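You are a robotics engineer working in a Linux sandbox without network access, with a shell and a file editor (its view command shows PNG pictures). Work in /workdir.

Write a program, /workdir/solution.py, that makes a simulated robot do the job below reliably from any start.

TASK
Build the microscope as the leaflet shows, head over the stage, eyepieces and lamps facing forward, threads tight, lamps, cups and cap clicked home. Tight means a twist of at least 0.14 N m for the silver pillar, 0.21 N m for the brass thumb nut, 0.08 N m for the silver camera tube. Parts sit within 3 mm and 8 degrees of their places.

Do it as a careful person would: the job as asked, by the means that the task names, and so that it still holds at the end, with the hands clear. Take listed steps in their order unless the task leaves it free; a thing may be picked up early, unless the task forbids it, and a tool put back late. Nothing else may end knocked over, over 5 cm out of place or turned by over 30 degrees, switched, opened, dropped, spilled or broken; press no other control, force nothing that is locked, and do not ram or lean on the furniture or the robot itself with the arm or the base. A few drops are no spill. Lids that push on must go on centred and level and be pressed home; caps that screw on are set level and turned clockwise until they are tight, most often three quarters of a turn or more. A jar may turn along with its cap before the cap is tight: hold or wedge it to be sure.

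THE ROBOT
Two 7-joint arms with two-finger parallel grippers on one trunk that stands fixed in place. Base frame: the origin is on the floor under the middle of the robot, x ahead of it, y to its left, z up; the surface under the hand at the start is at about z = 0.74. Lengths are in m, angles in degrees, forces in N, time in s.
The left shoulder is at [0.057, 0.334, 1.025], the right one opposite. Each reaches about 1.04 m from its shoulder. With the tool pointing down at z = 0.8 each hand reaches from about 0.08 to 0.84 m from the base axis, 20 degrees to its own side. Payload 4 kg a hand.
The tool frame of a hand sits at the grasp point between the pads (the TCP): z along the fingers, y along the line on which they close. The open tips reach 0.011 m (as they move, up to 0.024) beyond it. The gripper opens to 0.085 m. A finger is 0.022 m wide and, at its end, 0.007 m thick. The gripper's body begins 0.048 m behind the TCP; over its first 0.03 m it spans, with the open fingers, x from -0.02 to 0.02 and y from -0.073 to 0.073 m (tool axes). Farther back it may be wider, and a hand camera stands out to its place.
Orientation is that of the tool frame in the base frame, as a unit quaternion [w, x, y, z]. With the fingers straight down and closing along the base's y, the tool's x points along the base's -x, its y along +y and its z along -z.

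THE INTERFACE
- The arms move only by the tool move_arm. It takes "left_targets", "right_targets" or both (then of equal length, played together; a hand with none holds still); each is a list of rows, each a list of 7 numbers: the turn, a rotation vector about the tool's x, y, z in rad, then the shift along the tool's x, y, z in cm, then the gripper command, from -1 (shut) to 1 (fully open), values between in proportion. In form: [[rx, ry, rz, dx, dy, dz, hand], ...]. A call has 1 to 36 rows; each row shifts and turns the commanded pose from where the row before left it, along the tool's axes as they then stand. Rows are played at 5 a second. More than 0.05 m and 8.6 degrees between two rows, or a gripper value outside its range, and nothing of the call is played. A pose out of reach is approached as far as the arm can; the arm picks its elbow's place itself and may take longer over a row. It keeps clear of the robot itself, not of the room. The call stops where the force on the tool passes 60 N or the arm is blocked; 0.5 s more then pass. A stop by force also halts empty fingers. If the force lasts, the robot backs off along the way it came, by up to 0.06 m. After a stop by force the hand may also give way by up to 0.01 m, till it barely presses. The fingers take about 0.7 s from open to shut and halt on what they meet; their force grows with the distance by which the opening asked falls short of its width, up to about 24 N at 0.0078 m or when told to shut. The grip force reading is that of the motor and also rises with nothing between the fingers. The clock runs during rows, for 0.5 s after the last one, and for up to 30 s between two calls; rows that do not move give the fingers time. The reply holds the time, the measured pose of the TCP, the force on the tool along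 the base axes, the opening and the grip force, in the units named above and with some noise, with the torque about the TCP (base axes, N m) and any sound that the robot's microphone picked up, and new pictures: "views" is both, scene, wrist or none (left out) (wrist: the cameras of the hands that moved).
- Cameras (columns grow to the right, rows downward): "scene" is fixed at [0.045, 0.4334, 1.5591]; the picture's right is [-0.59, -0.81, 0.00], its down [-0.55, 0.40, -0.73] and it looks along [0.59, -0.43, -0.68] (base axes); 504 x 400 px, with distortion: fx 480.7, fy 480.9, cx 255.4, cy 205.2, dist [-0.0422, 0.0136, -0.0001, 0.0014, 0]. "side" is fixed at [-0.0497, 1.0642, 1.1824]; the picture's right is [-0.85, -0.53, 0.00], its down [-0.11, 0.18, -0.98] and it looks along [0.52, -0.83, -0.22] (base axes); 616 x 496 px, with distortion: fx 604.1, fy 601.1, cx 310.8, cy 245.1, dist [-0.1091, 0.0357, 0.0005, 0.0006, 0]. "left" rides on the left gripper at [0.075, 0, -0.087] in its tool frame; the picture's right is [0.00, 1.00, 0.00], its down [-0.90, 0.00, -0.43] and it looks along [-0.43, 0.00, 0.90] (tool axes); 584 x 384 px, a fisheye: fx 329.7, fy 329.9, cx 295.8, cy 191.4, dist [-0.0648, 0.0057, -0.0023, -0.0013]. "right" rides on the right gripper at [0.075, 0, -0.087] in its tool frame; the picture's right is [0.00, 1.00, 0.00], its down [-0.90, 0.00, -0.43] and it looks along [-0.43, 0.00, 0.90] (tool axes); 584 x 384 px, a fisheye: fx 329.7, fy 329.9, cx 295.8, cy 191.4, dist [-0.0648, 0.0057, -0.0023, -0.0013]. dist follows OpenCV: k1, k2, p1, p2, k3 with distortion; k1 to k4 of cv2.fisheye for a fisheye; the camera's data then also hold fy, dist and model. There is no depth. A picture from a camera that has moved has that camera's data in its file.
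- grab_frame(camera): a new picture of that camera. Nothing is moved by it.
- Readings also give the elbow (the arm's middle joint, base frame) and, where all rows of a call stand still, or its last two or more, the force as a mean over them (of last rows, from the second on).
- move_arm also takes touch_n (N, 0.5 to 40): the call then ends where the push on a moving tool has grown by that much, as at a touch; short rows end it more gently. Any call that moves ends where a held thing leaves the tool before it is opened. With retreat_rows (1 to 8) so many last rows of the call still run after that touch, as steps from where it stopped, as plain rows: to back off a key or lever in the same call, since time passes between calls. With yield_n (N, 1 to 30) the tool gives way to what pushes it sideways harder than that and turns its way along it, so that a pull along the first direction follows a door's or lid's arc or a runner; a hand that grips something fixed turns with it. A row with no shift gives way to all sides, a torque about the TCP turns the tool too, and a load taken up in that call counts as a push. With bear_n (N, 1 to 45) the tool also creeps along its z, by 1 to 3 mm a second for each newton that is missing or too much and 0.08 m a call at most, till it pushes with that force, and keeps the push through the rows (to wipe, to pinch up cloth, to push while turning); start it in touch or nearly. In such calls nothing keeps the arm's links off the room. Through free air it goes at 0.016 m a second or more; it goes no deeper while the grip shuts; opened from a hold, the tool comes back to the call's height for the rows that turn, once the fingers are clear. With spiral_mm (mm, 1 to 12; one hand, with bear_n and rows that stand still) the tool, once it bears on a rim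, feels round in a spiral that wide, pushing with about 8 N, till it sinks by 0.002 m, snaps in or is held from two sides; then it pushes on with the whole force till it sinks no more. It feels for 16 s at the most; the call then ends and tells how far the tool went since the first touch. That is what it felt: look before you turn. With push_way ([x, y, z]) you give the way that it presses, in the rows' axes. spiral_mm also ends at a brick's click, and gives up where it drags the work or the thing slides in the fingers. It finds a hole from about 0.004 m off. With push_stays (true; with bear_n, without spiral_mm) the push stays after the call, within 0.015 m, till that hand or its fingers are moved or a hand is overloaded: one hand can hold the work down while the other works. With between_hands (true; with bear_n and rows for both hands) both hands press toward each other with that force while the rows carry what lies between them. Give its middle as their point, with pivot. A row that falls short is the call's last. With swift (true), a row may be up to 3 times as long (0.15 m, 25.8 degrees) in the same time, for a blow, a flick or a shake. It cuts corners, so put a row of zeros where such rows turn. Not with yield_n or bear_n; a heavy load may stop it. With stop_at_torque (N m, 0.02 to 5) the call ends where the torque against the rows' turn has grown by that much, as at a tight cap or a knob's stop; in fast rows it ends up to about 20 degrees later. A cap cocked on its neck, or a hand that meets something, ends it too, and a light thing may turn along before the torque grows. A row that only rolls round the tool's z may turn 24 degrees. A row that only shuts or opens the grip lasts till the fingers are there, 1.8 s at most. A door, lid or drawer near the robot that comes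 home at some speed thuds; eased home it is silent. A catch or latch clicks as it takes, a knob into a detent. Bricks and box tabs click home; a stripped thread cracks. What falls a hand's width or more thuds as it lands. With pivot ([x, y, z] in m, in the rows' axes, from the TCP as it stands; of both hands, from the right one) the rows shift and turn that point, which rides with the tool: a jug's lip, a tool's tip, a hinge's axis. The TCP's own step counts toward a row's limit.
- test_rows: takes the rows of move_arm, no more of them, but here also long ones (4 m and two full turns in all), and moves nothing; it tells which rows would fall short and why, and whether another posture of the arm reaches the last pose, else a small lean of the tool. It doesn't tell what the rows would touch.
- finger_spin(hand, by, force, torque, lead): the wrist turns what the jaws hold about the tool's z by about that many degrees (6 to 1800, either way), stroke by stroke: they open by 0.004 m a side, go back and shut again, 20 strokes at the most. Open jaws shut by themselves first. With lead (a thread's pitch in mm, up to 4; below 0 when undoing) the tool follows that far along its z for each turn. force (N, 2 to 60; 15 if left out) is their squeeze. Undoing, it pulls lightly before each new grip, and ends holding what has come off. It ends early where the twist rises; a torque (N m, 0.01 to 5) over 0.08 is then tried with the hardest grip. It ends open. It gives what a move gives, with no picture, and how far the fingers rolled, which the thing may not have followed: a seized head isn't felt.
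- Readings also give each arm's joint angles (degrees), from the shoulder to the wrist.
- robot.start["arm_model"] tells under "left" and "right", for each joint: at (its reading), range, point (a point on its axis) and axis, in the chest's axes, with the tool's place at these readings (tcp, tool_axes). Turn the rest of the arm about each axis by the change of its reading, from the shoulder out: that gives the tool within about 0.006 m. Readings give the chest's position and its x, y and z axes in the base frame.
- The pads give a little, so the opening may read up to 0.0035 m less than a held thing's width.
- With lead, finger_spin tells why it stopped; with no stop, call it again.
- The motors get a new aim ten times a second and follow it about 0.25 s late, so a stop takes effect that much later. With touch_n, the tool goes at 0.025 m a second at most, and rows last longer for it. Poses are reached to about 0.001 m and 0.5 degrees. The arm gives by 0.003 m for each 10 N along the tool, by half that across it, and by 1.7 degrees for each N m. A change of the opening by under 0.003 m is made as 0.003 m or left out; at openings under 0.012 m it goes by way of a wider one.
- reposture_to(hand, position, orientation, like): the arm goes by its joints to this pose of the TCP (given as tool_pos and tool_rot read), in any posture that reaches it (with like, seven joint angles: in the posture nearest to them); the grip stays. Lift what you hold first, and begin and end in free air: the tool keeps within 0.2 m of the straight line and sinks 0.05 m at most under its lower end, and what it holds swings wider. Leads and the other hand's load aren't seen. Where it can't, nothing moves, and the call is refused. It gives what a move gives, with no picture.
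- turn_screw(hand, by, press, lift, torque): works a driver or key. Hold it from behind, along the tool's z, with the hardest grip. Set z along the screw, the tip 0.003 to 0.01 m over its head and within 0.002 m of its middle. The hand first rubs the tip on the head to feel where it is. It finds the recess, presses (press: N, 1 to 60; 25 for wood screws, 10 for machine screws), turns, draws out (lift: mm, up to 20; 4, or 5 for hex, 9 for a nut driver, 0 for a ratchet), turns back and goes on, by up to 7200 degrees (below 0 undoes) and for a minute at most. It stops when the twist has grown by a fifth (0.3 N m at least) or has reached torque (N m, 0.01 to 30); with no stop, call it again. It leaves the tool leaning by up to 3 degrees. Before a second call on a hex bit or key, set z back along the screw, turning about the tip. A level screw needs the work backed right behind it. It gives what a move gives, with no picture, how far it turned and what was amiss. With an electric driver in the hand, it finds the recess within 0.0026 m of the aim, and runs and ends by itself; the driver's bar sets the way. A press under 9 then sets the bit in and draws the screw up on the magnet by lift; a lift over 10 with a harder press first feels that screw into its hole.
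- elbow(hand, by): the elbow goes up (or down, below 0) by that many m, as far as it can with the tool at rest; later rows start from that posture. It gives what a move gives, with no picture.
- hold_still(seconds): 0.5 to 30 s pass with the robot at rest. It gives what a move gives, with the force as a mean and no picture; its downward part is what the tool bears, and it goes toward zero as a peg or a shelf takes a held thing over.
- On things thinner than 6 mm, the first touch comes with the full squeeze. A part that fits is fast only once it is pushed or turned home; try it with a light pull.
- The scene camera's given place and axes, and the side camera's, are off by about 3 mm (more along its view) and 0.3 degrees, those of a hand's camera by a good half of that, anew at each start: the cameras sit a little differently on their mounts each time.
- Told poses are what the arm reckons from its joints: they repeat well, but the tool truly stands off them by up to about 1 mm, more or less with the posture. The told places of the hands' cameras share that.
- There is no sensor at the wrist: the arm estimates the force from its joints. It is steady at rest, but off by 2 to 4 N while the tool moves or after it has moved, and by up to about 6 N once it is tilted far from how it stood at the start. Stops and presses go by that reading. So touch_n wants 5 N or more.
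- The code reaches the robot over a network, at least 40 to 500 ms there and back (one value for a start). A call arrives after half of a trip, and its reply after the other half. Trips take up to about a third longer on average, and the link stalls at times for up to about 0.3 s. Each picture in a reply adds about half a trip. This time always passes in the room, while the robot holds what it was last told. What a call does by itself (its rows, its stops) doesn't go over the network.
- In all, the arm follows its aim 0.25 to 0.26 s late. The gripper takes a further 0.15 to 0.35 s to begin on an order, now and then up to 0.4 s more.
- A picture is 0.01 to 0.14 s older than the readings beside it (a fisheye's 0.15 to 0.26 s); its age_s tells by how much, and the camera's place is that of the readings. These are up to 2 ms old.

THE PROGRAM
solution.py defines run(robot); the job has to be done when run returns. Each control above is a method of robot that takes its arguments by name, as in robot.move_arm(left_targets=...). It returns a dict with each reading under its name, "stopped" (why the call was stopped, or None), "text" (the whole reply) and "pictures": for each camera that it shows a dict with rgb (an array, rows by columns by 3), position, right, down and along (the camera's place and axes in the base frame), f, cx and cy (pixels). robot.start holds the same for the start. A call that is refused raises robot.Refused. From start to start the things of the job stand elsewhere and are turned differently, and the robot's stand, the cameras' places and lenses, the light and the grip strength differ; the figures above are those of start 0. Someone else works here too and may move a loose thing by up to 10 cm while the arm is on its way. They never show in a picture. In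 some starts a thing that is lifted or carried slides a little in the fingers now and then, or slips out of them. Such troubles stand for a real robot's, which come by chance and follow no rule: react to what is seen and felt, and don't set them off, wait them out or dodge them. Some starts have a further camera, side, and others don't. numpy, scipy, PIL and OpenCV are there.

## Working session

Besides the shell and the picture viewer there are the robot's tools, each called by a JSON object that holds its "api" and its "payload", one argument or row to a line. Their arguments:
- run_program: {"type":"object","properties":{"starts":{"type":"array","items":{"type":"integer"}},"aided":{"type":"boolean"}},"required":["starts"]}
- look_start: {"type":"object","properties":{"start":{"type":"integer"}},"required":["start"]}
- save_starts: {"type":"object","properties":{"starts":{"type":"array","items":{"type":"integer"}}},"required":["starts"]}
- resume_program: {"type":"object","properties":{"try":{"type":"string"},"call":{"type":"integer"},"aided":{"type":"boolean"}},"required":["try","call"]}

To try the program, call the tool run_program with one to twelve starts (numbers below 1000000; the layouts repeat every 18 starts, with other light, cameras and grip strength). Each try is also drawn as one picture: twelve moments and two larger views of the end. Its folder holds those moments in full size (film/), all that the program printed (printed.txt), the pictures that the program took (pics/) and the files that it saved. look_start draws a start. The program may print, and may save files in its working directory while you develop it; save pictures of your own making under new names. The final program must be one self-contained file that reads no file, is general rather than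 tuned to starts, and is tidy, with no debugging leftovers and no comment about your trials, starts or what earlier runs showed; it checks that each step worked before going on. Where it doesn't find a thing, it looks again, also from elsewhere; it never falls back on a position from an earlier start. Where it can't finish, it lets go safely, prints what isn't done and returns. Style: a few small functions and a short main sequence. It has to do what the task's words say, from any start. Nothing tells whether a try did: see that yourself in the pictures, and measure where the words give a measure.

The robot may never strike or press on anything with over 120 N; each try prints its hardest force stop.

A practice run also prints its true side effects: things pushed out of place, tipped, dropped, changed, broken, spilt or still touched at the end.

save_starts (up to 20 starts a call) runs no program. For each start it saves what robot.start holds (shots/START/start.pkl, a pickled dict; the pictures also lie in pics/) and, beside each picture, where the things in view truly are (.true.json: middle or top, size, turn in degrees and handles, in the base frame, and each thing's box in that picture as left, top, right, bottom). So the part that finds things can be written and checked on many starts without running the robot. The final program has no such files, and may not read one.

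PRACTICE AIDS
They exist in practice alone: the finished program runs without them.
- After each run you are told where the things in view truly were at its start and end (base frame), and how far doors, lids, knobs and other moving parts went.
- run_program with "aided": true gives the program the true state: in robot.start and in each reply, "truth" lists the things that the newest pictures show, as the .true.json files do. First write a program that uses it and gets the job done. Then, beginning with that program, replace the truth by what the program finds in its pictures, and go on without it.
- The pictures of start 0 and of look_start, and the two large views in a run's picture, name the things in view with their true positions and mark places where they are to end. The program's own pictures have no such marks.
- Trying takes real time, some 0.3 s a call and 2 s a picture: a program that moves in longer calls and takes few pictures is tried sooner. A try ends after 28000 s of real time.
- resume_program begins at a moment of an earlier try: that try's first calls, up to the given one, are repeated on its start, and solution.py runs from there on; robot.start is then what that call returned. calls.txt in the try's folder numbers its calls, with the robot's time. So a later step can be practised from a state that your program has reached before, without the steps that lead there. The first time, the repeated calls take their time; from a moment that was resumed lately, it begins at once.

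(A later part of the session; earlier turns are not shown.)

```bash
cd /workdir && cat src/c_arm.py src/d_sight.py
```

```text
# ---------------------------------------------------------------- the arms

DOWN = pose(pitch=180)  # fingers straight down, camera toward the robot
LENS_PLACE = at(75, 0, -87, pitch=-25.5) @ at(yaw=90)
WRIST, SPAN, LINK, OPEN = 0.3095, 0.722, 0.058, 0.085


def glide(A, B, shares, long_way=False):
    """Poses on the straight way from A to each B: the tool's axis swings while the tool rolls about it."""
    a, b = A[:3, 2], B[:, :3, 2]
    swing = unit(np.cross(a, b)) * np.radians(angle(a, b))[:, None]
    roll = angle(Rotation.from_rotvec(swing).apply(A[:3, 0].copy()), B[:, :3, 0], b)
    roll = np.radians(roll - 360 * np.sign(roll) * long_way)
    way = np.tile(np.eye(4), (len(B), len(shares), 1, 1))
    for k, u in enumerate(shares):
        way[:, k, :3, :3] = (Rotation.from_rotvec(u * swing).as_matrix() @ A[:3, :3]
                             @ Rotation.from_rotvec(np.outer(u * roll, UP)).as_matrix())
        way[:, k, :3, 3] = (1 - u) * A[:3, 3] + u * B[:, :3, 3]
    return way


def steps(A, B, length=0.035, long_way=False):
    """Poses from A to B, near enough to each other to be the rows of a call."""
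    turn = np.degrees(norm(turn_of(inv(A) @ B)))
    turn = 375 - turn + angle(A[:3, 2], B[:3, 2]) if long_way else turn
    count = int(np.ceil(max(gap(A, B) / length, turn / 7.0, 1)))
    return glide(A, B[None], np.arange(1, count + 1) / count, long_way)[0]


def rod(a, b, radius):
    """A cylinder from a to b, as a scene."""
    x, y, z = b - a
    along = pose(*a, np.degrees(np.arctan2(y, x)), np.degrees(np.arctan2(np.hypot(x, y), z)))
    return placed([Round(UNKNOWN, -radius / 2, norm(b - a) / MM + radius / 2, radius)], along)


def elbow_swing(joints):
    """By how many degrees the elbow leans out of the upright plane through shoulder and wrist, in each posture."""
    along, out = joints[:, 5] - joints[:, 1], joints[:, 3] - joints[:, 1]
    return angle(np.cross(along, UP), np.cross(along, out))


class Arm:
    """One arm: its readings, its kinematics and its plain moves."""

    def __init__(self, robot, side):
        self.robot, self.side, self.opening, self.mount = robot, side, OPEN, np.eye(4)
        self.steadies, self.held_width, self.clicks = False, 0.0, 0
        self.dead_ends = []  # poses to which no way was found
        model, chest = robot.start["arm_model"][side], pose(*robot.start["chest position"])
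        chest[:3, :3] = Rotation.from_matrix(np.transpose(robot.start["chest axes"])).as_matrix()
        self.zero, self.limits = np.radians(model["at"]), np.radians(model["range"])
        self.points, self.axes = apply(chest, model["point"]), unit(np.array(model["axis"]) @ chest[:3, :3].T)
        self.twists = np.zeros((7, 4, 4))
        self.twists[:, :3, :3] = np.cross(np.eye(3), self.axes[:, None])
        self.twists[:, :3, 3] = np.cross(self.points, self.axes)
        self.shoulder = self.points[1]
        self.read(robot.start)
        self.tool_zero = self.last_hold = self.T
        self.rest = pose(0.45, self.shoulder[1], 1.06, yaw=180) @ DOWN
        self.rest_joints = np.radians([0, 10, 0, 85, 0, 85, 0])
        self.rest_joints = self.follow(self.rest_joints, np.array([[self.rest] * 12]))[0][0, -1]

    def read(self, reply):
        w, x, y, z = reply[self.side + "_tool_rot"]
        self.T = pose(*reply[self.side + "_tool_pos"])
        self.T[:3, :3] = Rotation.from_quat([x, y, z, w]).as_matrix()
        self.q = np.radians(reply[self.side + "_joint angles"])
        self.width = reply[self.side + "_gripper_width"]
        self.force = np.array(reply[self.side + "_contact_force"])
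        sounds = [row for row in reply["text"].split("\n") if row.startswith("heard")]
        self.clicks += sum("snap" in sound or "click" in sound for sound in sounds)
        dbg_reply(self, reply)  # DBG
        return reply

    def call(self, control, **arguments):
        try:
            return self.read(getattr(self.robot, control)(**arguments))
        except self.robot.Refused as refusal:
            raise Trouble(f"the robot refused a move: {refusal}") from refusal

    def chain(self, q):
        """The tool's pose and the joints' points and axes for each row of joint angles."""
        turns = (q - self.zero)[..., None, None]
        moves = np.eye(4) + np.sin(turns) * self.twists + (1 - np.cos(turns)) * (self.twists @ self.twists)
        moves = np.stack(list(itertools.accumulate(moves.swapaxes(0, 1), np.matmul)), 1)
        points = (moves[..., :3, :3] @ self.points[..., None])[..., 0] + moves[..., :3, 3]
        return moves[:, -1] @ self.tool_zero, points, (moves[..., :3, :3] @ self.axes[..., None])[..., 0]

    def follow(self, q, ways, elbow_up=True):
        """Joint angles, joint points and strain along ways (ways x poses)."""
        q, found = np.broadcast_to(q, (len(ways), 7)), []
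        for goal in ways.swapaxes(0, 1):
            for lift in (2.0 * elbow_up, 0.0, 0.0):
                T, points, axes = self.chain(q)
                miss = np.c_[goal[:, :3, 3] - T[:, :3, 3], np.cross(T[:, :3, :3], goal[:, :3, :3], axis=1).sum(2) / 2]
                J = np.concatenate([np.cross(axes, T[:, None, :3, 3] - points), axes], 2).swapaxes(1, 2)
                rise = np.cross(axes, points[:, 3:4] - points)[..., 2] * (np.arange(7) < 3)
                rise *= lift * (abs(q[:, 5:6]) > 0.5)
                rest = np.linalg.solve(J @ J.swapaxes(1, 2) + 1e-5 * np.eye(6), miss[..., None] - J @ rise[..., None])
                q = q + np.clip(rise + (J.swapaxes(1, 2) @ rest)[..., 0], -0.4, 0.4)
            found.append((q, points, self.strain(q, points) + 100 * norm(miss)))
        return [np.stack(column, 1) for column in zip(*found)]

    def strain(self, q, points):
        """From 0 for an easy posture to 1 and more for one at the arm's limits."""
        room = np.degrees(np.minimum(q - self.limits[:, 0], self.limits[:, 1] - q)) / [12, 8, 12, 14, 20, 5, 18]
        straight = np.hypot(np.sin(q[:, 5]), np.cos(q[:, 4])) / 0.25
        return (1 / np.maximum(np.c_[room, straight], 0.1) ** 2).max(1)

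    def span(self, T):
        return norm(T[..., :3, 3] - WRIST * T[..., :3, 2] - self.shoulder)

    def within_reach(self, T):
        """Poses drawn toward the shoulder, on their level, as far as the arm's length asks."""
        out = T[..., :3, 3] - WRIST * T[..., :3, 2] - self.shoulder
        excess = norm(out[..., :2]) - np.sqrt(np.maximum(SPAN ** 2 - out[..., 2] ** 2, 0.01))
        return shifted(T, -unit(out * [1, 1, 0]) * np.maximum(excess, 0)[..., None])

    def body(self, resting=False):
        """The arm as it stands, or as it stands at rest, as a scene."""
        T, points, _ = self.chain((self.rest_joints if resting else self.q)[None])
        links = [solid for a, b in ((1, 3), (3, 5), (5, 6)) for solid in rod(*points[0, [a, b]], LINK / MM)]
        return links + placed(hand_shape(self.width), T[0] if resting else self.T)

    def play(self, poses, **options):
        """Moves through the poses; returns the last reply."""
        hand, before, rows = 2 * np.clip(self.opening / OPEN, 0, 1) - 1, self.T, []
        for T in poses:
            step, before = inv(before) @ T, T
            rows.append([float(v) for v in (*turn_of(step), *100 * step[:3, 3], hand)])
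        dbg_rows(self, rows)  # DBG
        for first in range(0, len(rows), 36):
            reply = self.call("move_arm", **{self.side + "_targets": rows[first:first + 36]}, **options)
            if self.has_lost_hold():
                raise Trouble(f"a part slipped out of the {self.side} hand")
            self.last_hold = self.T
            if reply["stopped"]:
                break
        return reply

    def has_lost_hold(self):
        return self.width < self.held_width - 0.004

    def go(self, T, length=0.035, exact=False, **options):
        """Goes straight to a pose, in rows of the given length."""
        reply = self.play([*steps(self.T, T, length), T], **options)
        for _ in range(2 * exact):
            if not reply["stopped"] and gap(self.T, T) > 0.0003:
                reply = self.play([T, T])
        if reply["stopped"] or gap(self.T, T) > 0.008:
            raise Trouble(f"the {self.side} hand did not get where it should: {reply['stopped']}")

    def sweep(self, poses):
        """Goes through free air, and stops to raise the elbow wherever that has swung out."""
        while len(poses):
            swing = elbow_swing(self.follow(self.q, poses[None], elbow_up=False)[1][0])
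            stretch, poses = np.split(poses, [np.append(np.flatnonzero(swing[3:] > 17) + 3, len(poses))[0]])
            reply = self.play([*stretch, stretch[-1]])
            if reply["stopped"] or gap(self.T, stretch[-1]) > 0.02:
                raise Trouble(f"the {self.side} arm was held up: {reply['stopped']}")
            if abs(self.q[5]) > 0.5 and elbow_swing(self.chain(self.q[None])[1])[0] > 10:
                self.call("elbow", hand=self.side, by=0.2)

    def set_opening(self, opening):
        self.opening = opening
        self.play([self.T])


# ---------------------------------------------------------------- seeing

def surface(level, colour):
    return placed([Box(colour, (150, 1100), (-900, 1200), (-50, 0))], pose(z=level))


TABLE_TOP = surface(TABLE, GREY)


class Picture:
    """A hand camera's picture, with the robot itself blanked out."""

    def __init__(self, shot, arm, robot_scene):
        turn = np.eye(4)
        turn[:3, :3] = Rotation.from_matrix(np.c_[shot["right"], shot["down"], shot["along"]]).as_matrix()
        self.arm, self.told = arm, shifted(turn, arm.T[:3, 3] - apply(turn, inv(LENS_PLACE)[:3, 3]))
        self.focus, self.centre = np.array([shot["f"], shot["fy"]]), np.array([shot["cx"], shot["cy"]])
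        self.dist, self.rgb = np.array(shot["dist"], float), cv2.GaussianBlur(np.float32(shot["rgb"]), (0, 0), 0.6)
        self.grid = np.stack(np.meshgrid(*[np.arange(1.5, n, 4) for n in self.rgb.shape[1::-1]]), -1)
        bent = (self.grid.reshape(-1, 1, 2) - self.centre) / self.focus
        flat = cv2.fisheye.undistortPoints(bent, np.eye(3), self.dist)
        self.rays = unit(np.c_[flat[:, 0], np.ones(len(flat))])
        self.rgb = self.blanked(robot_scene, 5).rgb

    def blanked(self, scene, margin=1):
        """A copy that shows nothing where the scene is, nor in the lens's dark corners."""
        hidden = (cast(scene, self.eye, self.rays @ self.T[:3, :3].T)[1] >= 0) | (self.rays[:, 2] < 0.5)
        hidden = cv2.resize(np.uint8(hidden).reshape(self.grid.shape[:2]), self.rgb.shape[1::-1])
        other = copy.copy(self)
        other.rgb = np.where(cv2.dilate(hidden, np.ones((2 * margin + 1,) * 2))[..., None], np.float32("nan"), self.rgb)
        return other

    @property
    def T(self):
        return self.told @ self.arm.mount

    @property
    def eye(self):
        return self.T[:3, 3]

    def project(self, points):
        x, y, z = np.moveaxis(apply(inv(self.T), points).astype(np.float32), -1, 0)
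        out = np.hypot(x, y) + 1e-9
        off = np.minimum(np.arctan2(out, z), 1.4)
        scale = off * np.polyval(np.float32([*self.dist[::-1], 1]), off * off) / out
        return np.stack([x * scale, y * scale], -1) * np.float32(self.focus) + np.float32(self.centre)

    def sample(self, points):
        """The colours at which points of the room appear; nan where they are out of sight."""
        spots = self.project(points).reshape(-1, 2)
        padded = np.resize(spots, (len(spots) // 1000 + 1, 1000, 2))
        colours = cv2.remap(self.rgb, padded, None, cv2.INTER_LINEAR, borderValue=(np.nan,) * 3)
        return colours.reshape(-1, 3)[:len(spots)].reshape(points.shape)

    def frames(self, points):
        return (abs(self.project(points) - self.centre) < self.centre + 10).all(-1)

    def shows(self, points):
        return np.isfinite(self.sample(np.asarray(points))[..., 0])


def tones(rgb):
    """Brightness and two hues, on a scale on which a change of the light only adds a constant."""
    return np.log(rgb + 20) @ np.float32([[0.33, 0.7, -0.6], [0.33, 0, 1.2], [0.33, -0.7, -0.6]])


def render(scene, eye, rays, gleam=False):
    """The depth, the expected colour and the shine that each ray meets; with gleam, metal mirrors the ceiling."""
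    depth, which, normal = cast(scene, eye, rays)
    paint = np.array([solid.colour for solid, _ in scene] + [UNKNOWN])[which]
    mirrored = rays[:, 2] - 2 * dot(rays, normal) * normal[:, 2]
    metal = 0.7 + gleam * ((mirrored - 0.55) / 0.4).clip(0, 1) ** 2
    light = norm(normal) * np.maximum(0.5 + 0.5 * normal[:, 2].clip(0) ** 2, metal * paint[:, 3])
    return depth, 138 * paint[:, :3] * light[:, None], paint[:, 3]


def visible_edges(picture, part, scene):
    """Edge points of a part, a step of one pixel across each, and the colours expected on both sides."""
    eye, found = picture.eye, []
    pixel = norm(part.T[:3, 3] - eye) / picture.focus[0]
    for solid, T in part.scene():
        edges = solid.edges(apply(inv(T), eye), max(3 * pixel, 0.03 * norm(solid.high - solid.low)))
        found.append(np.c_[apply(T, edges[:, :3]), edges[:, 3:] @ T[:3, :3].T])
    points, tangents = np.hsplit(np.vstack(found), 2)
    across = np.cross(unit(points - eye), tangents)
    keep = picture.shows(points) & (norm(across) > 0.3)
    points, far = points[keep], norm(points[keep] - eye)
    across = unit(across[keep]) * far[:, None] / picture.focus[0]
    rays = unit(np.vstack([points, points - 1.5 * across, points + 1.5 * across]) - eye)
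    depth, colour, shine = (np.split(column, 3) for column in render(scene, eye, rays))
    contrast, matt = tones(colour[2]) - tones(colour[1]), shine[1] + shine[2] == 0
    contrast[~matt & (norm(contrast[:, 1:]) > 0.4), 0] = 0  # brass keeps its hue, but not its brightness
    contrast[~matt & (contrast[:, 0] != 0) & (norm(contrast) < 0.6)] = np.nan
    outline = (abs(np.minimum(depth[1], 9) - np.minimum(depth[2], 9)) > 0.006) | (shine[1] != shine[2])
    keep = (depth[0] > far - 0.0008) & ((norm(contrast) > 0.15) | np.isnan(contrast[:, 0]) & outline)
    step = np.where(abs(contrast[:, :1]) > 0, colour[2] - colour[1], np.nan)
    return points[keep], across[keep], step[keep], contrast[keep]


class Edges:
    """How strongly a picture shows a part's edges, at offsets across them of up to `reach` pixels."""

    def __init__(self, picture, part, scene, reach):
        self.picture, self.part = picture, part
        self.points, self.across, step, contrast = visible_edges(picture, part, scene)
        self.offsets = np.arange(-reach, reach + 0.1, 0.5)
        wider = np.arange(-reach - 1.5, reach + 1.6, 0.5)
        colours = picture.sample(self.points[:, None] + wider[:, None] * self.across[:, None])
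        slope, seen = colours[:, 4:-2] - colours[:, 2:-4], tones(colours[:, 6:]) - tones(colours[:, :-6])
        seen[contrast[:, 0] == 0, :, 0] = 0
        unsure = np.isnan(contrast[:, :1])
        self.slope = np.nan_to_num(np.where(np.isnan(step[:, :1]), norm(slope), dot(slope, unit(step)[:, None])))
        alike = 2 * dot(seen, contrast[:, None]) / (dot(seen, seen) + dot(contrast, contrast)[:, None])
        self.alike = np.where(unsure, np.minimum(norm(seen) / 0.3, 0.8), alike)
        self.weight = np.where(unsure[:, 0], 0.3, np.minimum(norm(contrast), 0.8))

    def match(self, expected, spread):
        """For each point the offset of the likeliest edge near the expected one, and how well that agrees."""
        before, here, after = self.slope[:, :-2], self.slope[:, 1:-1], self.slope[:, 2:]
        offset = self.offsets[1:-1] + 0.25 * (after - before) / np.maximum(2 * here - before - after, 0.01)
        merit = np.nan_to_num(self.alike[:, 1:-1]).clip(0) * (here >= before) * (here > after) * (here > 2)
        merit = merit / (1 + ((offset - expected[:, None]) / spread) ** 2)
        best = np.arange(len(merit)), merit.argmax(1)
        return np.where(merit[best] > 0, offset[best], 0), merit[best]

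    def motion(self, frame, sigmas):
        """By how many pixels each point moves across its edge per unit of a frame's six freedoms."""
        pull = self.across / dot(self.across, self.across)[:, None]
        return np.c_[pull @ frame[:3, :3], np.cross(self.points - frame[:3, 3], pull) @ frame[:3, :3]] * sigmas


def freedom(shift, turn):
    """How far something may be off along and about three axes, given in mm and degrees."""
    return np.r_[np.array(shift) * MM, np.radians(turn)]


def fit(pictures, parts, around, free, mounts=(), reaches=(7, 3)):
    """Moves things until their edges lie on those in the pictures; returns how well they then agree (0 to 1).

    `free` lists (part, frame, freedom) for what may move; `mounts` lists arms whose camera may sit askew.
    """
    total = np.zeros(6 * (len(free) + len(mounts)))
    askew = freedom((1.5, 1.5, 1.5), (0.3, 0.3, 0.3))
    for reach in reaches:
        scene = around + [solid for part in parts for solid in part.scene()]
        sets = [Edges(picture, part, scene, reach) for picture in pictures for part in parts]
        J = np.vstack([np.hstack([e.motion(frame, sigmas) * e.part.rides_on(part) for part, frame, sigmas in free]
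                                 + [-e.motion(e.picture.T, askew) * (e.picture.arm is arm) for arm in mounts])
                       for e in sets])
        weight = np.concatenate([e.weight * 40 / (len(e.weight) + 40) for e in sets])
        ends, change = np.cumsum([len(e.weight) for e in sets])[:-1], 0 * total
        for spread in np.geomspace(reach / 1.5, reach / 3.5, 5):
            matches = [e.match(expected, spread) for e, expected in zip(sets, np.split(J @ change, ends))]
            offset, merit = map(np.concatenate, zip(*matches))
            w = 4 * weight * merit / (1 + ((offset - J @ change) / spread) ** 2) / spread ** 2
            change = np.linalg.solve((J.T * w) @ J + np.eye(len(total)), J.T @ (w * offset) - total)
        total += change
        for (part, frame, sigmas), by in zip(free, change.reshape(-1, 6)):
            part.put(frame @ nudge(sigmas * by) @ inv(frame) @ part.T, part.parent)
        for arm, by in zip(mounts, change.reshape(-1, 6)[len(free):]):
            arm.mount = arm.mount @ nudge(askew * by)
    return float(weight @ merit / (weight.sum() + 1))


def flat_poses(spots):
    """Poses on the table for rows of x, y and yaw."""
    poses = np.tile(pose(z=TABLE), (len(spots), 1, 1))
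    poses[:, :2, 3], poses[:, :3, :3] = spots[:, :2], Rotation.from_euler("z", spots[:, 2], True).as_matrix()
    return poses


class Template:
    """How parts that rest on a surface look from many sides: points on and beside them, and their tones."""

    def __init__(self, parts, ground):
        self.level, self.gleam = ground[0][1][2, 3], 30 < parts[0].tilt() < 150
        self.origin = pose(*parts[0].foothold(), TABLE)
        outline = np.vstack([apply(part.T, skin(SHAPES[part.kind])) for part in parts])
        scene = ground + [solid for part in parts for solid in part.scene()]
        centre, self.step = outline.mean(0), np.clip(np.ptp(outline, axis=0)[:2].min() / 7, 0.003, 0.018)
        self.centre, k = centre - self.origin[:3, 3], np.arange(48)
        self.sides = Rotation.from_euler("yz", np.c_[np.sqrt(k / 48) * 62, k * 137.5], True).as_matrix()
        views = [self.view(scene, outline, centre + 0.33 * side[:, 2], side) for side in self.sides]
        self.points, self.tones = (np.float32(column) for column in zip(*views))

    def view(self, scene, outline, eye, side):
        flat, margin = (outline - eye) @ side, 1.5 * self.step / 0.33
        flat = flat[:, :2] / -flat[:, 2:]
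        shares = (np.arange(400)[:, None] * [0.7549, 0.5698] + 0.5) % 1
        flat = flat.min(0) - margin + shares * (np.ptp(flat, axis=0) + 2 * margin)
        rays = unit(np.c_[flat, -np.ones(len(flat))] @ side.T)
        depth, colour, _ = render(scene, eye, rays, self.gleam)
        on = np.flatnonzero(np.isfinite(depth) & (eye[2] + depth * rays[:, 2] > self.level + 0.0005))
        apart = norm(flat[:, None] - flat[on])
        used = np.resize(np.flatnonzero((apart.min(1) < 1.3 * margin) & np.isfinite(colour[:, 0])), 120)
        points = eye + depth[on[apart.argmin(1)], None] * rays
        return points[used] - self.origin[:3, 3], tones(colour[used])

    def likeness(self, pictures, spots, used=120):
        """For each spot (x, y, yaw) how much the pictures look as if the parts stood there (1 at best)."""
        poses, total, views = flat_poses(spots).astype(np.float32), np.zeros(len(spots)), np.full(len(spots), 0.5)
        turns, places = poses[:, :3, :3], poses[:, :3, 3]
        for picture in pictures:
            near = np.flatnonzero(picture.frames(places + turns @ self.centre))
            toward = ((picture.eye - places[near])[:, None] @ turns[near])[:, 0] - self.centre
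            side = (toward @ self.sides[:, :, 2].T).argmax(1)
            seen = tones(picture.sample(self.points[side, :used] @ turns[near].swapaxes(1, 2) + places[near, None]))
            there = np.isfinite(seen[..., :1])
            count = np.float32(there.sum(1, keepdims=True) + 1e-6)
            a, b = ((v - v.sum(1, keepdims=True) / count) * there
                    for v in (np.nan_to_num(seen), self.tones[side, :used] * there))
            weight = (count[:, 0, 0] / used) ** 2
            total[near] += weight * 2 * (a * b).sum((1, 2)) / ((a * a + b * b).sum((1, 2)) + 0.002 * used)
            views[near] += weight
        return total / views


def search(pictures, parts, low, high, turns, count=4, ground=TABLE_TOP):
    """The likeliest poses of parts[0], which bears the others, if it rests as it does now anywhere in an area."""
    template = Template(parts, ground)
    pitch = max(template.step, np.sqrt(np.prod(np.subtract(high, low)) * len(turns) / 7e5))
    step = np.array([pitch, pitch, np.ptp(turns) / len(turns)])
    spots = np.stack(np.meshgrid(*[np.arange(a, b, pitch) for a, b in zip(low, high)], turns), -1).reshape(-1, 3)
    for used in (10, 32, 120):
        rating = np.concatenate([template.likeness(pictures, spots[k:k + 5000], used)
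                                 for k in range(0, len(spots), 5000)])
        best = np.argsort(-rating)[:len(spots) // 10 + 200 if used < 120 else None]
        spots, rating = spots[best], rating[best]
    around = np.unique((np.array(list(np.ndindex(3, 3, 3))) - 1) * step, axis=0)
    found = []
    for _ in range(count):
        best = spots[rating.argmax()]
        rating[(norm(spots[:, :2] - best[:2]) < 4 * step[0]) & (abs(wrap(spots[:, 2] - best[2])) < 45)] = -1
        for finer in (around / 2, around / 2, around / 4, around / 4):
            best = best + finer[template.likeness(pictures, best + finer).argmax()]
        found.append(best)
    return flat_poses(np.array(found)) @ inv(template.origin) @ parts[0].T


class Surprise:
    """What a picture shows that a known scene does not account for."""

    def __init__(self, picture, scene):
        def blur(values):
            return cv2.GaussianBlur(values.reshape(*picture.grid.shape[:2], 3), (0, 0), 8).reshape(-1, 3)

        self.eye, rays = picture.eye, picture.rays @ picture.T[:3, :3].T
        depth, colour, _ = render(scene, self.eye, rays)
        seen = cv2.resize(picture.rgb, picture.grid.shape[1::-1], interpolation=cv2.INTER_AREA).reshape(-1, 3)
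        rest = tones(seen) - tones(colour)
        there = np.isfinite(rest[:, 0])
        rest -= np.median(rest[there], 0) if there.any() else 0
        plain = np.repeat(norm(rest)[:, None] < 0.25, 3, 1) * 1.0
        rest -= blur(np.nan_to_num(rest) * plain) / (blur(plain) + 0.05)
        self.rays, self.depth, self.known, self.rest = rays[there], depth[there], tones(colour[there]), rest[there]
        apart = clearance(scene[1:], self.eye + (self.depth[:, None] * self.rays)[:, None])
        self.unshaded = self.rest.copy()  # beside a known thing, some darkness may be its shadow
        self.unshaded[:, 0] -= (apart > 0.0005) * (1 - apart / 0.02).clip(0) * self.rest[:, 0].clip(-0.3, 0)

    def explained(self, scene):
        """How much of it some further solids account for, and how much they would if they really were there."""
        def misfit(difference):
            return np.log1p(dot(difference, difference) / 0.04)

        centres, radii = map(np.array, zip(*[ball(*solid) for solid in scene]))
        offset, radius = centres.mean(0) - self.eye, (norm(centres - centres.mean(0)) + radii).max()
        near = np.flatnonzero(self.rays @ offset > np.sqrt(max(offset @ offset - radius ** 2, 0)))
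        depth, colour, shine = render(scene, self.eye, self.rays[near], gleam=True)
        on = depth < self.depth[near] + 0.002
        rest, known, colour, shine = self.rest[near[on]], self.known[near[on]], colour[on], shine[on, None]
        dull = np.where(shine == 1, np.minimum(colour, colour * 105 / colour[:, :1]), colour)
        own = 1 - shine * [0, 0.3, 0.3]  # metal takes on some of the hue around it
        bright, dull = (own * (tones(shade) - known) for shade in (colour, dull))
        left = np.minimum(misfit(rest - bright), misfit(rest - dull) + 0.1)
        return (misfit(self.unshaded[near[on]]) - left).sum(), misfit(dull).sum()
```

```bash
cd /workdir && cat src/e_plan.py
```

```text
# ---------------------------------------------------------------- the bench

class Bench:
    """The robot, the room and the parts, as they are believed to stand."""

    def __init__(self, robot):
        self.robot, self.parts, self.wall = robot, [], -0.54
        self.arms = [Arm(robot, side) for side in ("right", "left")]

    def all(self, kind):
        return [part for part in self.parts if part.kind == kind]

    def one(self, kind):
        return self.all(kind)[0]

    def riding(self, bearer):
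        return [part for part in self.parts if part.rides_on(bearer)]

    def loose(self):
        return [part for part in self.parts if part.parent is None and part.kind in GRIPS and part.kind != "base"]

    def free_arms(self):
        return [arm for arm in self.arms if not arm.steadies and not self.riding(arm)]

    def other(self, arm):
        return self.arms[arm is self.arms[0]]

    def scene(self, without=()):
        return TABLE_TOP + [solid for part in self.parts if part not in without for solid in part.scene()]

    def obstacles(self, arm, without=()):
        """All that an arm has to keep clear of; the other arm is at rest unless it steadies something."""
        room = [Box(UNKNOWN, (-400, 1200), (self.wall / MM, -1500), (0, 2000)),
                Box(UNKNOWN, (1020, 1200), (-1000, 1200), (0, 2000)),
                Box(UNKNOWN, (-200, 170), (-220, 220), (0, 1150)), Box(UNKNOWN, (-200, 130), (-120, 120), (0, 1600))]
        other = self.other(arm)
        return self.scene([*without, *self.riding(arm)]) + placed(room, np.eye(4)) + other.body(not other.steadies)

    def look(self, arm):
        reply = self.robot.grab_frame(camera=arm.side)
        shot = reply["pictures"][arm.side]
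        dbg_look(self, arm, shot, reply.get("truth"))  # DBG
        return Picture(shot, arm, placed(hand_shape(arm.width), arm.T) + self.other(arm).body())


# ---------------------------------------------------------------- grips

BACK = 0.05  # a hand comes to a grip, and leaves it, along its own axis over this length
ALL_ROUND = range(0, 360, 15)


@dataclass
class Grip:
    """The tool's pose in a part's frame, the part's width there, and how unwelcome the grip is."""
    T: np.ndarray
    width: float
    cost: float

    @property
    def opening(self):
        return min(self.width + 0.012, OPEN)


def pinch(point, width, beyond, tilts, turns=(0,), cost=0.0):
    """Grips round a point of a part, with the finger tips so many mm beyond it."""
    depth = at(z=beyond - finger_reach(width * MM) / MM)
    return [Grip(at(*point, turn, tilt) @ DOWN @ depth, width * MM, cost + (tilt / 60) ** 2 + 0.3 * (tilt < 0))
            for tilt in tilts for turn in turns]


def nip(floor, width, tilts, cost=0.0):
    """Grips on a flat part, with the lowest corner of the fingers `floor` mm over its underside."""
    return [Grip(at(z=floor + 5 * np.sin(np.radians(tilt)), pitch=tilt) @ DOWN
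                 @ at(6 * np.sign(tilt), 0, -finger_reach(width * MM) / MM), width * MM, cost + tilt / 15)
            for tilt in tilts]


def crosswise(grips):
    """The same grips with the hand rolled a quarter turn either way."""
    return [Grip(grip.T @ pose(yaw=90 * side), grip.width, grip.cost) for grip in grips for side in BOTH]


ANY_TILT = (-45, -30, -15, 0, 15, 30, 45, 60, 75, 90)
GRIPS = {
    "base": [Grip(at(-75, yaw=turn) @ grip.T, grip.width, grip.cost)
             for grip in nip(24, 42, (0, 15, 30)) for turn in ALL_ROUND],
    "plate": nip(1.2, 58, (0, 10, 20)),
    "clip": pinch((0, 0, 18.5), 12.8, 9.5, (0, 15, 30, 45), ALL_ROUND),
    "pillar": pinch((0, 0, 128), 25, 13.5, ANY_TILT),
    "lamp": pinch((0, 0, 16.5), 22, 9, (45, 60, 70), ALL_ROUND)
    + pinch((17, 0, 80), 17.6, 15, (-30, -15, 0, 15, 30), (0, 180), cost=4),
    "sleeve": pinch((0, 0, 80), 34, 12, ANY_TILT),
    "ring": nip(-2, 40, (0, 10, 20, 30)) + nip(0.7, 40, (0, 10), cost=3),
    "focus arm": pinch((52, 0, 25), 70, 14, (*ANY_TILT, 105, 120), (0, 180))
    + pinch((52, 0, 25), 70, 1, (-15, 0, 15), (0, 180), cost=5)
    + crosswise(pinch((48, 0, 24.5), 47, 4, (90,), [s * turn for turn in range(45, 136, 15) for s in BOTH], cost=8)),
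    "washer": nip(-2.5, 34, (0, 10, 20, 30)) + nip(0.5, 34, (0, 10), cost=3),
    "nut": nip(2.5, 31.4, (0, 15, 30, 45)),
    "cap": nip(2.5, 15.8, (0, 15, 30, 45)),
    "head": pinch((0, 0, 104), 56, 11.5, (-5, 0, 5), (90, 270))
    + [grip for s in BOTH for grip in pinch((0, 18 * s, 97), 56, 13, (75, 82), (90 * s,), cost=2)]
    + pinch((0, 0, 62), 62, 12, (75,), ALL_ROUND, cost=3) + pinch((0, 0, 66), 62, 12, (82, 90), ALL_ROUND, cost=3),
    "tube": pinch((0, 0, 36), 29, 12, ANY_TILT),
    "camera": pinch((0, 0, 39), 43.6, 11, ANY_TILT),
    "eyepiece": pinch((0, 0, 39), 28.8, 10, ANY_TILT),
    "cup": nip(3, 36, (0, 15, 30, 45, 55)),
}
HEAD_HOLDS = [grip for s in BOTH for grip in pinch((0, 34 * s, 100), 56, 13, (75, 90), (90 * s,))
              + pinch((0, 34 * s, 100), 56, 13, (-75, -90), (-90 * s,))]
KNOB_TOPS, KNOB_BOTTOMS = (pinch((52, 0, 25), 70, -3.5, (tilt,), (0, 180), -tilt / 20) for tilt in (0, 180))
RING_HOLDS = pinch((115, 0, 11), 69, 8, (-30, -15, 0, 15, 30), (0, 180))
# By these round stretches (from, to and width in mm) a part is taken when it has fallen over.
STRETCHES = {"clip": (15.3, 22, 12.8), "pillar": (60, 95, 25), "lamp": (0, 26, 22), "sleeve": (30, 95, 34),
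             "nut": (3, 14, 31.4), "cap": (0, 13, 15.8), "head": (52, 90, 62), "tube": (10, 48, 29),
             "camera": (23, 52, 43.6), "eyepiece": (20, 44, 28.8), "cup": (0, 15.7, 36)}
ROUND = {"plate", "pillar", "sleeve", "ring", "washer", "nut", "cap", "tube", "camera", "eyepiece", "cup"}


def alike(kind, T):
    """Poses in which a part fills the same space as at T."""
    turns = [0] if kind not in ROUND else ALL_ROUND if abs(T[2, 2]) > 0.7 else [0, 180]
    return np.array([T @ pose(yaw=turn) for turn in turns])


def grips_across(part, level):
    """Grips on the round stretch of a fallen part; the fingers are level at a turn of `level` about its axis."""
    low, high, width = STRETCHES[part.kind]
    axis, reach, middle = np.arange(low, high), finger_reach(width * MM), part_patches(part.kind)[..., 2].mean() / MM
    leans = [(range(-150, 151, 15), 0)] + [((-90, -60, 60, 90), roll) for roll in (-24, -12, 12, 24)]
    for z, beyond, (tilts, roll) in itertools.product(np.linspace(low, high, 5), (-2, 0.5, 3, 6, 10), leans):
        for grip in pinch((0, 0, z), width, beyond, tilts, (level + roll, level + roll + 180)):
            x, _, depth = apply(inv(grip.T), np.outer(axis, UP) * MM).T
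            padded = axis[(abs(x) < 0.011) & (depth < reach - 0.001) & (depth > reach - 0.03)]
            if len(padded) >= 4:
                cost = 12 / len(padded) + abs(padded.mean() - middle) / 25 + 2 / (3 + beyond) + abs(roll) / 12
                yield Grip(grip.T, grip.width, cost)


def grips_by_the_ends(part, level):
    """Grips on a short, round fallen part: on its lower end, or on both ends to fetch it from far away."""
    length, turns = max(solid.high[2] for solid in SHAPES[part.kind]) / MM, level + np.arange(-45, 46, 15)
    if part.kind in ROUND and length < 60:
        for beyond in (2, 6):
            yield from crosswise(pinch((0, 0, length / 2), length, beyond, (90,), turns, 4 / beyond))
        if length < 20:
            yield from (Grip(at(z=length, pitch=180) @ grip.T, grip.width, grip.cost) for grip in GRIPS[part.kind])


def grips_for(part):
    """The grips to try on a part; on one that has fallen over, all that come from above and clear the ground."""
    if part.tilt() < 30 or part.kind not in STRETCHES:
        return GRIPS[part.kind]
    level, grips = np.degrees(np.arctan2(part.T[2, 1], part.T[2, 0])), []
    ground = apply(part.T, skin(SHAPES[part.kind], 0.003))[:, 2].min()
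    for grip in (*grips_across(part, level), *grips_by_the_ends(part, level)):
        tool = part.T @ grip.T
        tips = [[0.011 * s, (grip.opening / 2 + 0.007) * t, finger_reach(grip.width)] for s in BOTH for t in BOTH]
        if tool[2, 2] < -0.4 and apply(tool, tips)[:, 2].min() > ground + 0.0005:
            grips.append(grip)
    return grips + GRIPS[part.kind]


@functools.cache
def hand_patches(width_mm):
    """The surface of the hand, less the ends of the fingers, which may come close to things."""
    solids = hand_shape(width_mm * MM)
    points = np.vstack([skin(solids[:1] + solids[6:], 0.008), skin(solids[1:6], 0.018)])
    points[:, 2] = np.minimum(points[:, 2], finger_reach(width_mm * MM) - 0.003)
    return patches(points)


@functools.cache
def part_patches(kind):
    return patches(skin(SHAPES[kind], 0.012))


def link_room(scene, joints):
    """How far the upper arm's end, the forearm and the wrist stay from the scene in each posture."""
    shares = np.linspace(0, 1, 6)[:, None]
    points = [joints[:, a, None] * (1 - shares) + joints[:, b, None] * shares for a, b in ((3, 5), (5, 6))]
    return clearance(scene, np.concatenate(points, 1), LINK)


def crowding(room, least, ample):
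    """The cost of passing near things: nothing with ample room, forbidden with less than the least."""
    return np.where(room < least, np.inf, np.maximum(1 - room / ample, 0) ** 2)


def rate(arm, scene, stations, opening):
    """What it costs an arm to take its hand through each row of stations (rows x poses)."""
    wrist_up = (stations @ pose(z=-0.14))[..., 2, 3] > TABLE + 0.04
    cost = np.where(((arm.span(stations) < SPAN) & wrist_up).all(1), 0.0, np.inf)
    for T in arm.dead_ends:
        cost[((gap(stations, T) < 0.06) & (abs(stations - T).max((2, 3)) < 0.35)).any(1)] = np.inf
    left = np.flatnonzero(cost == 0)
    if len(left):
        lead = arm.within_reach(glide(arm.rest, stations[left, 0], np.linspace(0.1, 0.9, 8)))
        q, joints, strain = (v[:, 8:] for v in arm.follow(arm.rest_joints, np.concatenate([lead, stations[left]], 1)))
        room = link_room(scene, joints.reshape(-1, 7, 3)).reshape(len(left), -1)
        cost[left] = np.where(strain.max(1) < 1, 3 * strain.max(1), np.inf) + 5 * crowding(room, 0.008, 0.03).max(1)
        cost[left] += 0.5 * (q[..., :3:2] ** 2).sum(2).max(1)
        left = np.flatnonzero(np.isfinite(cost))
    if len(left):
        room = room_left(scene, stations[left].reshape(-1, 4, 4), hand_patches(round(opening / MM)))
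        cost[left] += 0.3 * crowding(room, 0.002, 0.015).reshape(len(left), -1).sum(1)
    return cost


def rate_grips(arm, scene, grips, poses, lift):
    """The cost of each grip on a part at each of the poses, if the part is to come or go by the vector `lift`."""
    cost = np.full((len(grips), len(poses)), np.inf)
    for opening in {grip.opening for grip in grips}:
        rows = [k for k, grip in enumerate(grips) if grip.opening == opening]
        tools = np.concatenate([poses @ grips[k].T for k in rows])
        stations = np.stack([tools @ pose(z=-BACK), tools, shifted(tools, lift)], 1)
        cost[rows] = rate(arm, scene, stations, opening).reshape(len(rows), -1)
    return cost


def fitting(kind, grips):
    """The cost of each grip, with that of the fingers coming near the part's own edges."""
    part = placed(SHAPES[kind], np.eye(4))
    rooms = [room_left(part, np.array([grip.T @ pose(z=-back) for back in (0, 0.015, 0.03)]),
                       hand_patches(round(grip.opening / MM))).min() for grip in grips]
    return np.array([grip.cost for grip in grips]) + 2 * crowding(np.array(rooms), 0.0, 0.006)


@dataclass(order=True)
class Plan:
    """Which arm takes a part by which grip, and the part's poses to go with it at the start and at the goal."""
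    cost: float
    arm: Arm = field(compare=False)
    grip: Grip = field(compare=False)
    start: np.ndarray = field(compare=False)
    goal: np.ndarray = field(compare=False)


def plan_grip(bench, part, grips, goals=None, lift=0.0 * UP, arms=None):
    """The best way to grip a part and, if goals are given, to bring it to one of them from `lift` away."""
    starts, plans = alike(part.kind, part.T), []
    for arm in arms or bench.free_arms():
        scene = bench.obstacles(arm, [part])
        taking = rate_grips(arm, scene, grips, starts, (0.0 if goals is None else 0.025) * UP)
        good = np.flatnonzero(np.isfinite(taking.min(1)))
        if len(good):
            chosen = [grips[k] for k in good]
            giving = np.zeros((len(good), 1)) if goals is None else rate_grips(arm, scene, chosen, goals, lift)
            cost = fitting(part.kind, chosen) + taking[good].min(1) + giving.min(1)
            k = cost.argmin()
            goal = None if goals is None else goals[giving[k].argmin()]
            plans.append(Plan(cost[k], arm, chosen[k], starts[taking[good[k]].argmin()], goal))
    return min((plan for plan in plans if np.isfinite(plan.cost)), default=None)


# ---------------------------------------------------------------- ways through free air

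def detours(arm, goal):
    """Lists of stops on the way to a goal, from the straight way to wide ones."""
    def over(T, z):
        return arm.within_reach(shifted(T, max(z - T[2, 3], 0) * UP))
    yield [goal]
    for z in (0.9, 0.96, 1.02, 1.08, 1.14):
        if z > min(arm.T[2, 3], goal[2, 3]):
            yield [over(arm.T, z), over(goal, z), goal]
    chance = np.random.default_rng(0)
    for _ in range(40):
        z = chance.uniform(0.9, 1.15)
        first, last = (over(T @ pose(z=-chance.uniform(0, 0.08)), chance.uniform(0.75, z)) for T in (arm.T, goal))
        middle = glide(first, np.array([last, arm.rest]), [chance.uniform()])[chance.integers(2), 0]
        yield [first, over(shifted(middle, chance.normal(0, 0.06, 3)), z), last, goal]


def risk(arm, scene, sets, way):
    """By how much a way overtaxes the arm or comes too near to things; at most 1 for a good way."""
    poses = np.concatenate([arm.T[None], way])
    _, joints, strain = (v[0] for v in arm.follow(arm.q, poses[None]))
    gone = np.r_[0, np.cumsum(gap(poses[1:], poses[:-1]))]
    worst = (strain / np.maximum(1, strain[0] * 1.2 - 5 * gone)).max()
    for room, scale in ((room_left(scene, poses, sets), 0.01), (link_room(scene, joints)[:, None], 0.02)):
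        wanted = np.minimum(room[0] - 0.002 + 0.2 * gone[:, None], room[-1] - 0.002 + 0.2 * (gone[-1] - gone)[:, None])
        worst = max(worst, 1 + (np.minimum(wanted, 0.025) - room).max() / scale)
    return worst


def find_way(bench, arm, goal):
    """The first good way to a goal, or else the least risky one, as its risk and its legs."""
    scene, sets, ways = bench.obstacles(arm), hand_patches(round(max(arm.width, arm.opening) / MM)), []
    for part in bench.riding(arm):
        sets = np.vstack([sets, apply(inv(arm.T) @ part.T, part_patches(part.kind))])
    for stops in detours(arm, goal):
        ends = list(zip([arm.T] + stops, stops))
        turning = np.argmax([norm(turn_of(inv(A) @ B)) for A, B in ends])
        for long_way in (False, True):
            legs = [steps(A, B, long_way=long_way and k == turning) for k, (A, B) in enumerate(ends)]
            legs = [arm.within_reach(leg) for leg, (A, B) in zip(legs, ends) if not np.allclose(A, B, atol=0.002)]
            ways.append((risk(arm, scene, sets, np.concatenate(legs + [goal[None]])), legs))
            if ways[-1][0] <= 1:
                return ways[-1]
    return min(ways, key=lambda way: way[0])


def travel(bench, arm, goal):
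    """Takes a hand, with what it holds, through free air to a pose; an idle other hand makes way first."""
    other = bench.other(arm)
    if goal is not arm.rest and not other.steadies and gap(other.T, other.rest) > 0.01:
        travel(bench, other, other.rest)
    danger, legs = find_way(bench, arm, goal)
    dbg(f"   way {arm.side[0]} risk {danger:.2f} legs {[len(leg) for leg in legs]}", dbg_way(bench, arm, legs, goal)) if danger > 1 else 0  # DBG
    try:
        if danger > (6 if goal is arm.rest else 3):
            raise Trouble(f"the {arm.side} arm finds no free way")
        for leg in legs:
            arm.sweep(leg)
        arm.go(goal)
    except Trouble:
        arm.dead_ends += [] if arm.has_lost_hold() else [goal]
        raise
```

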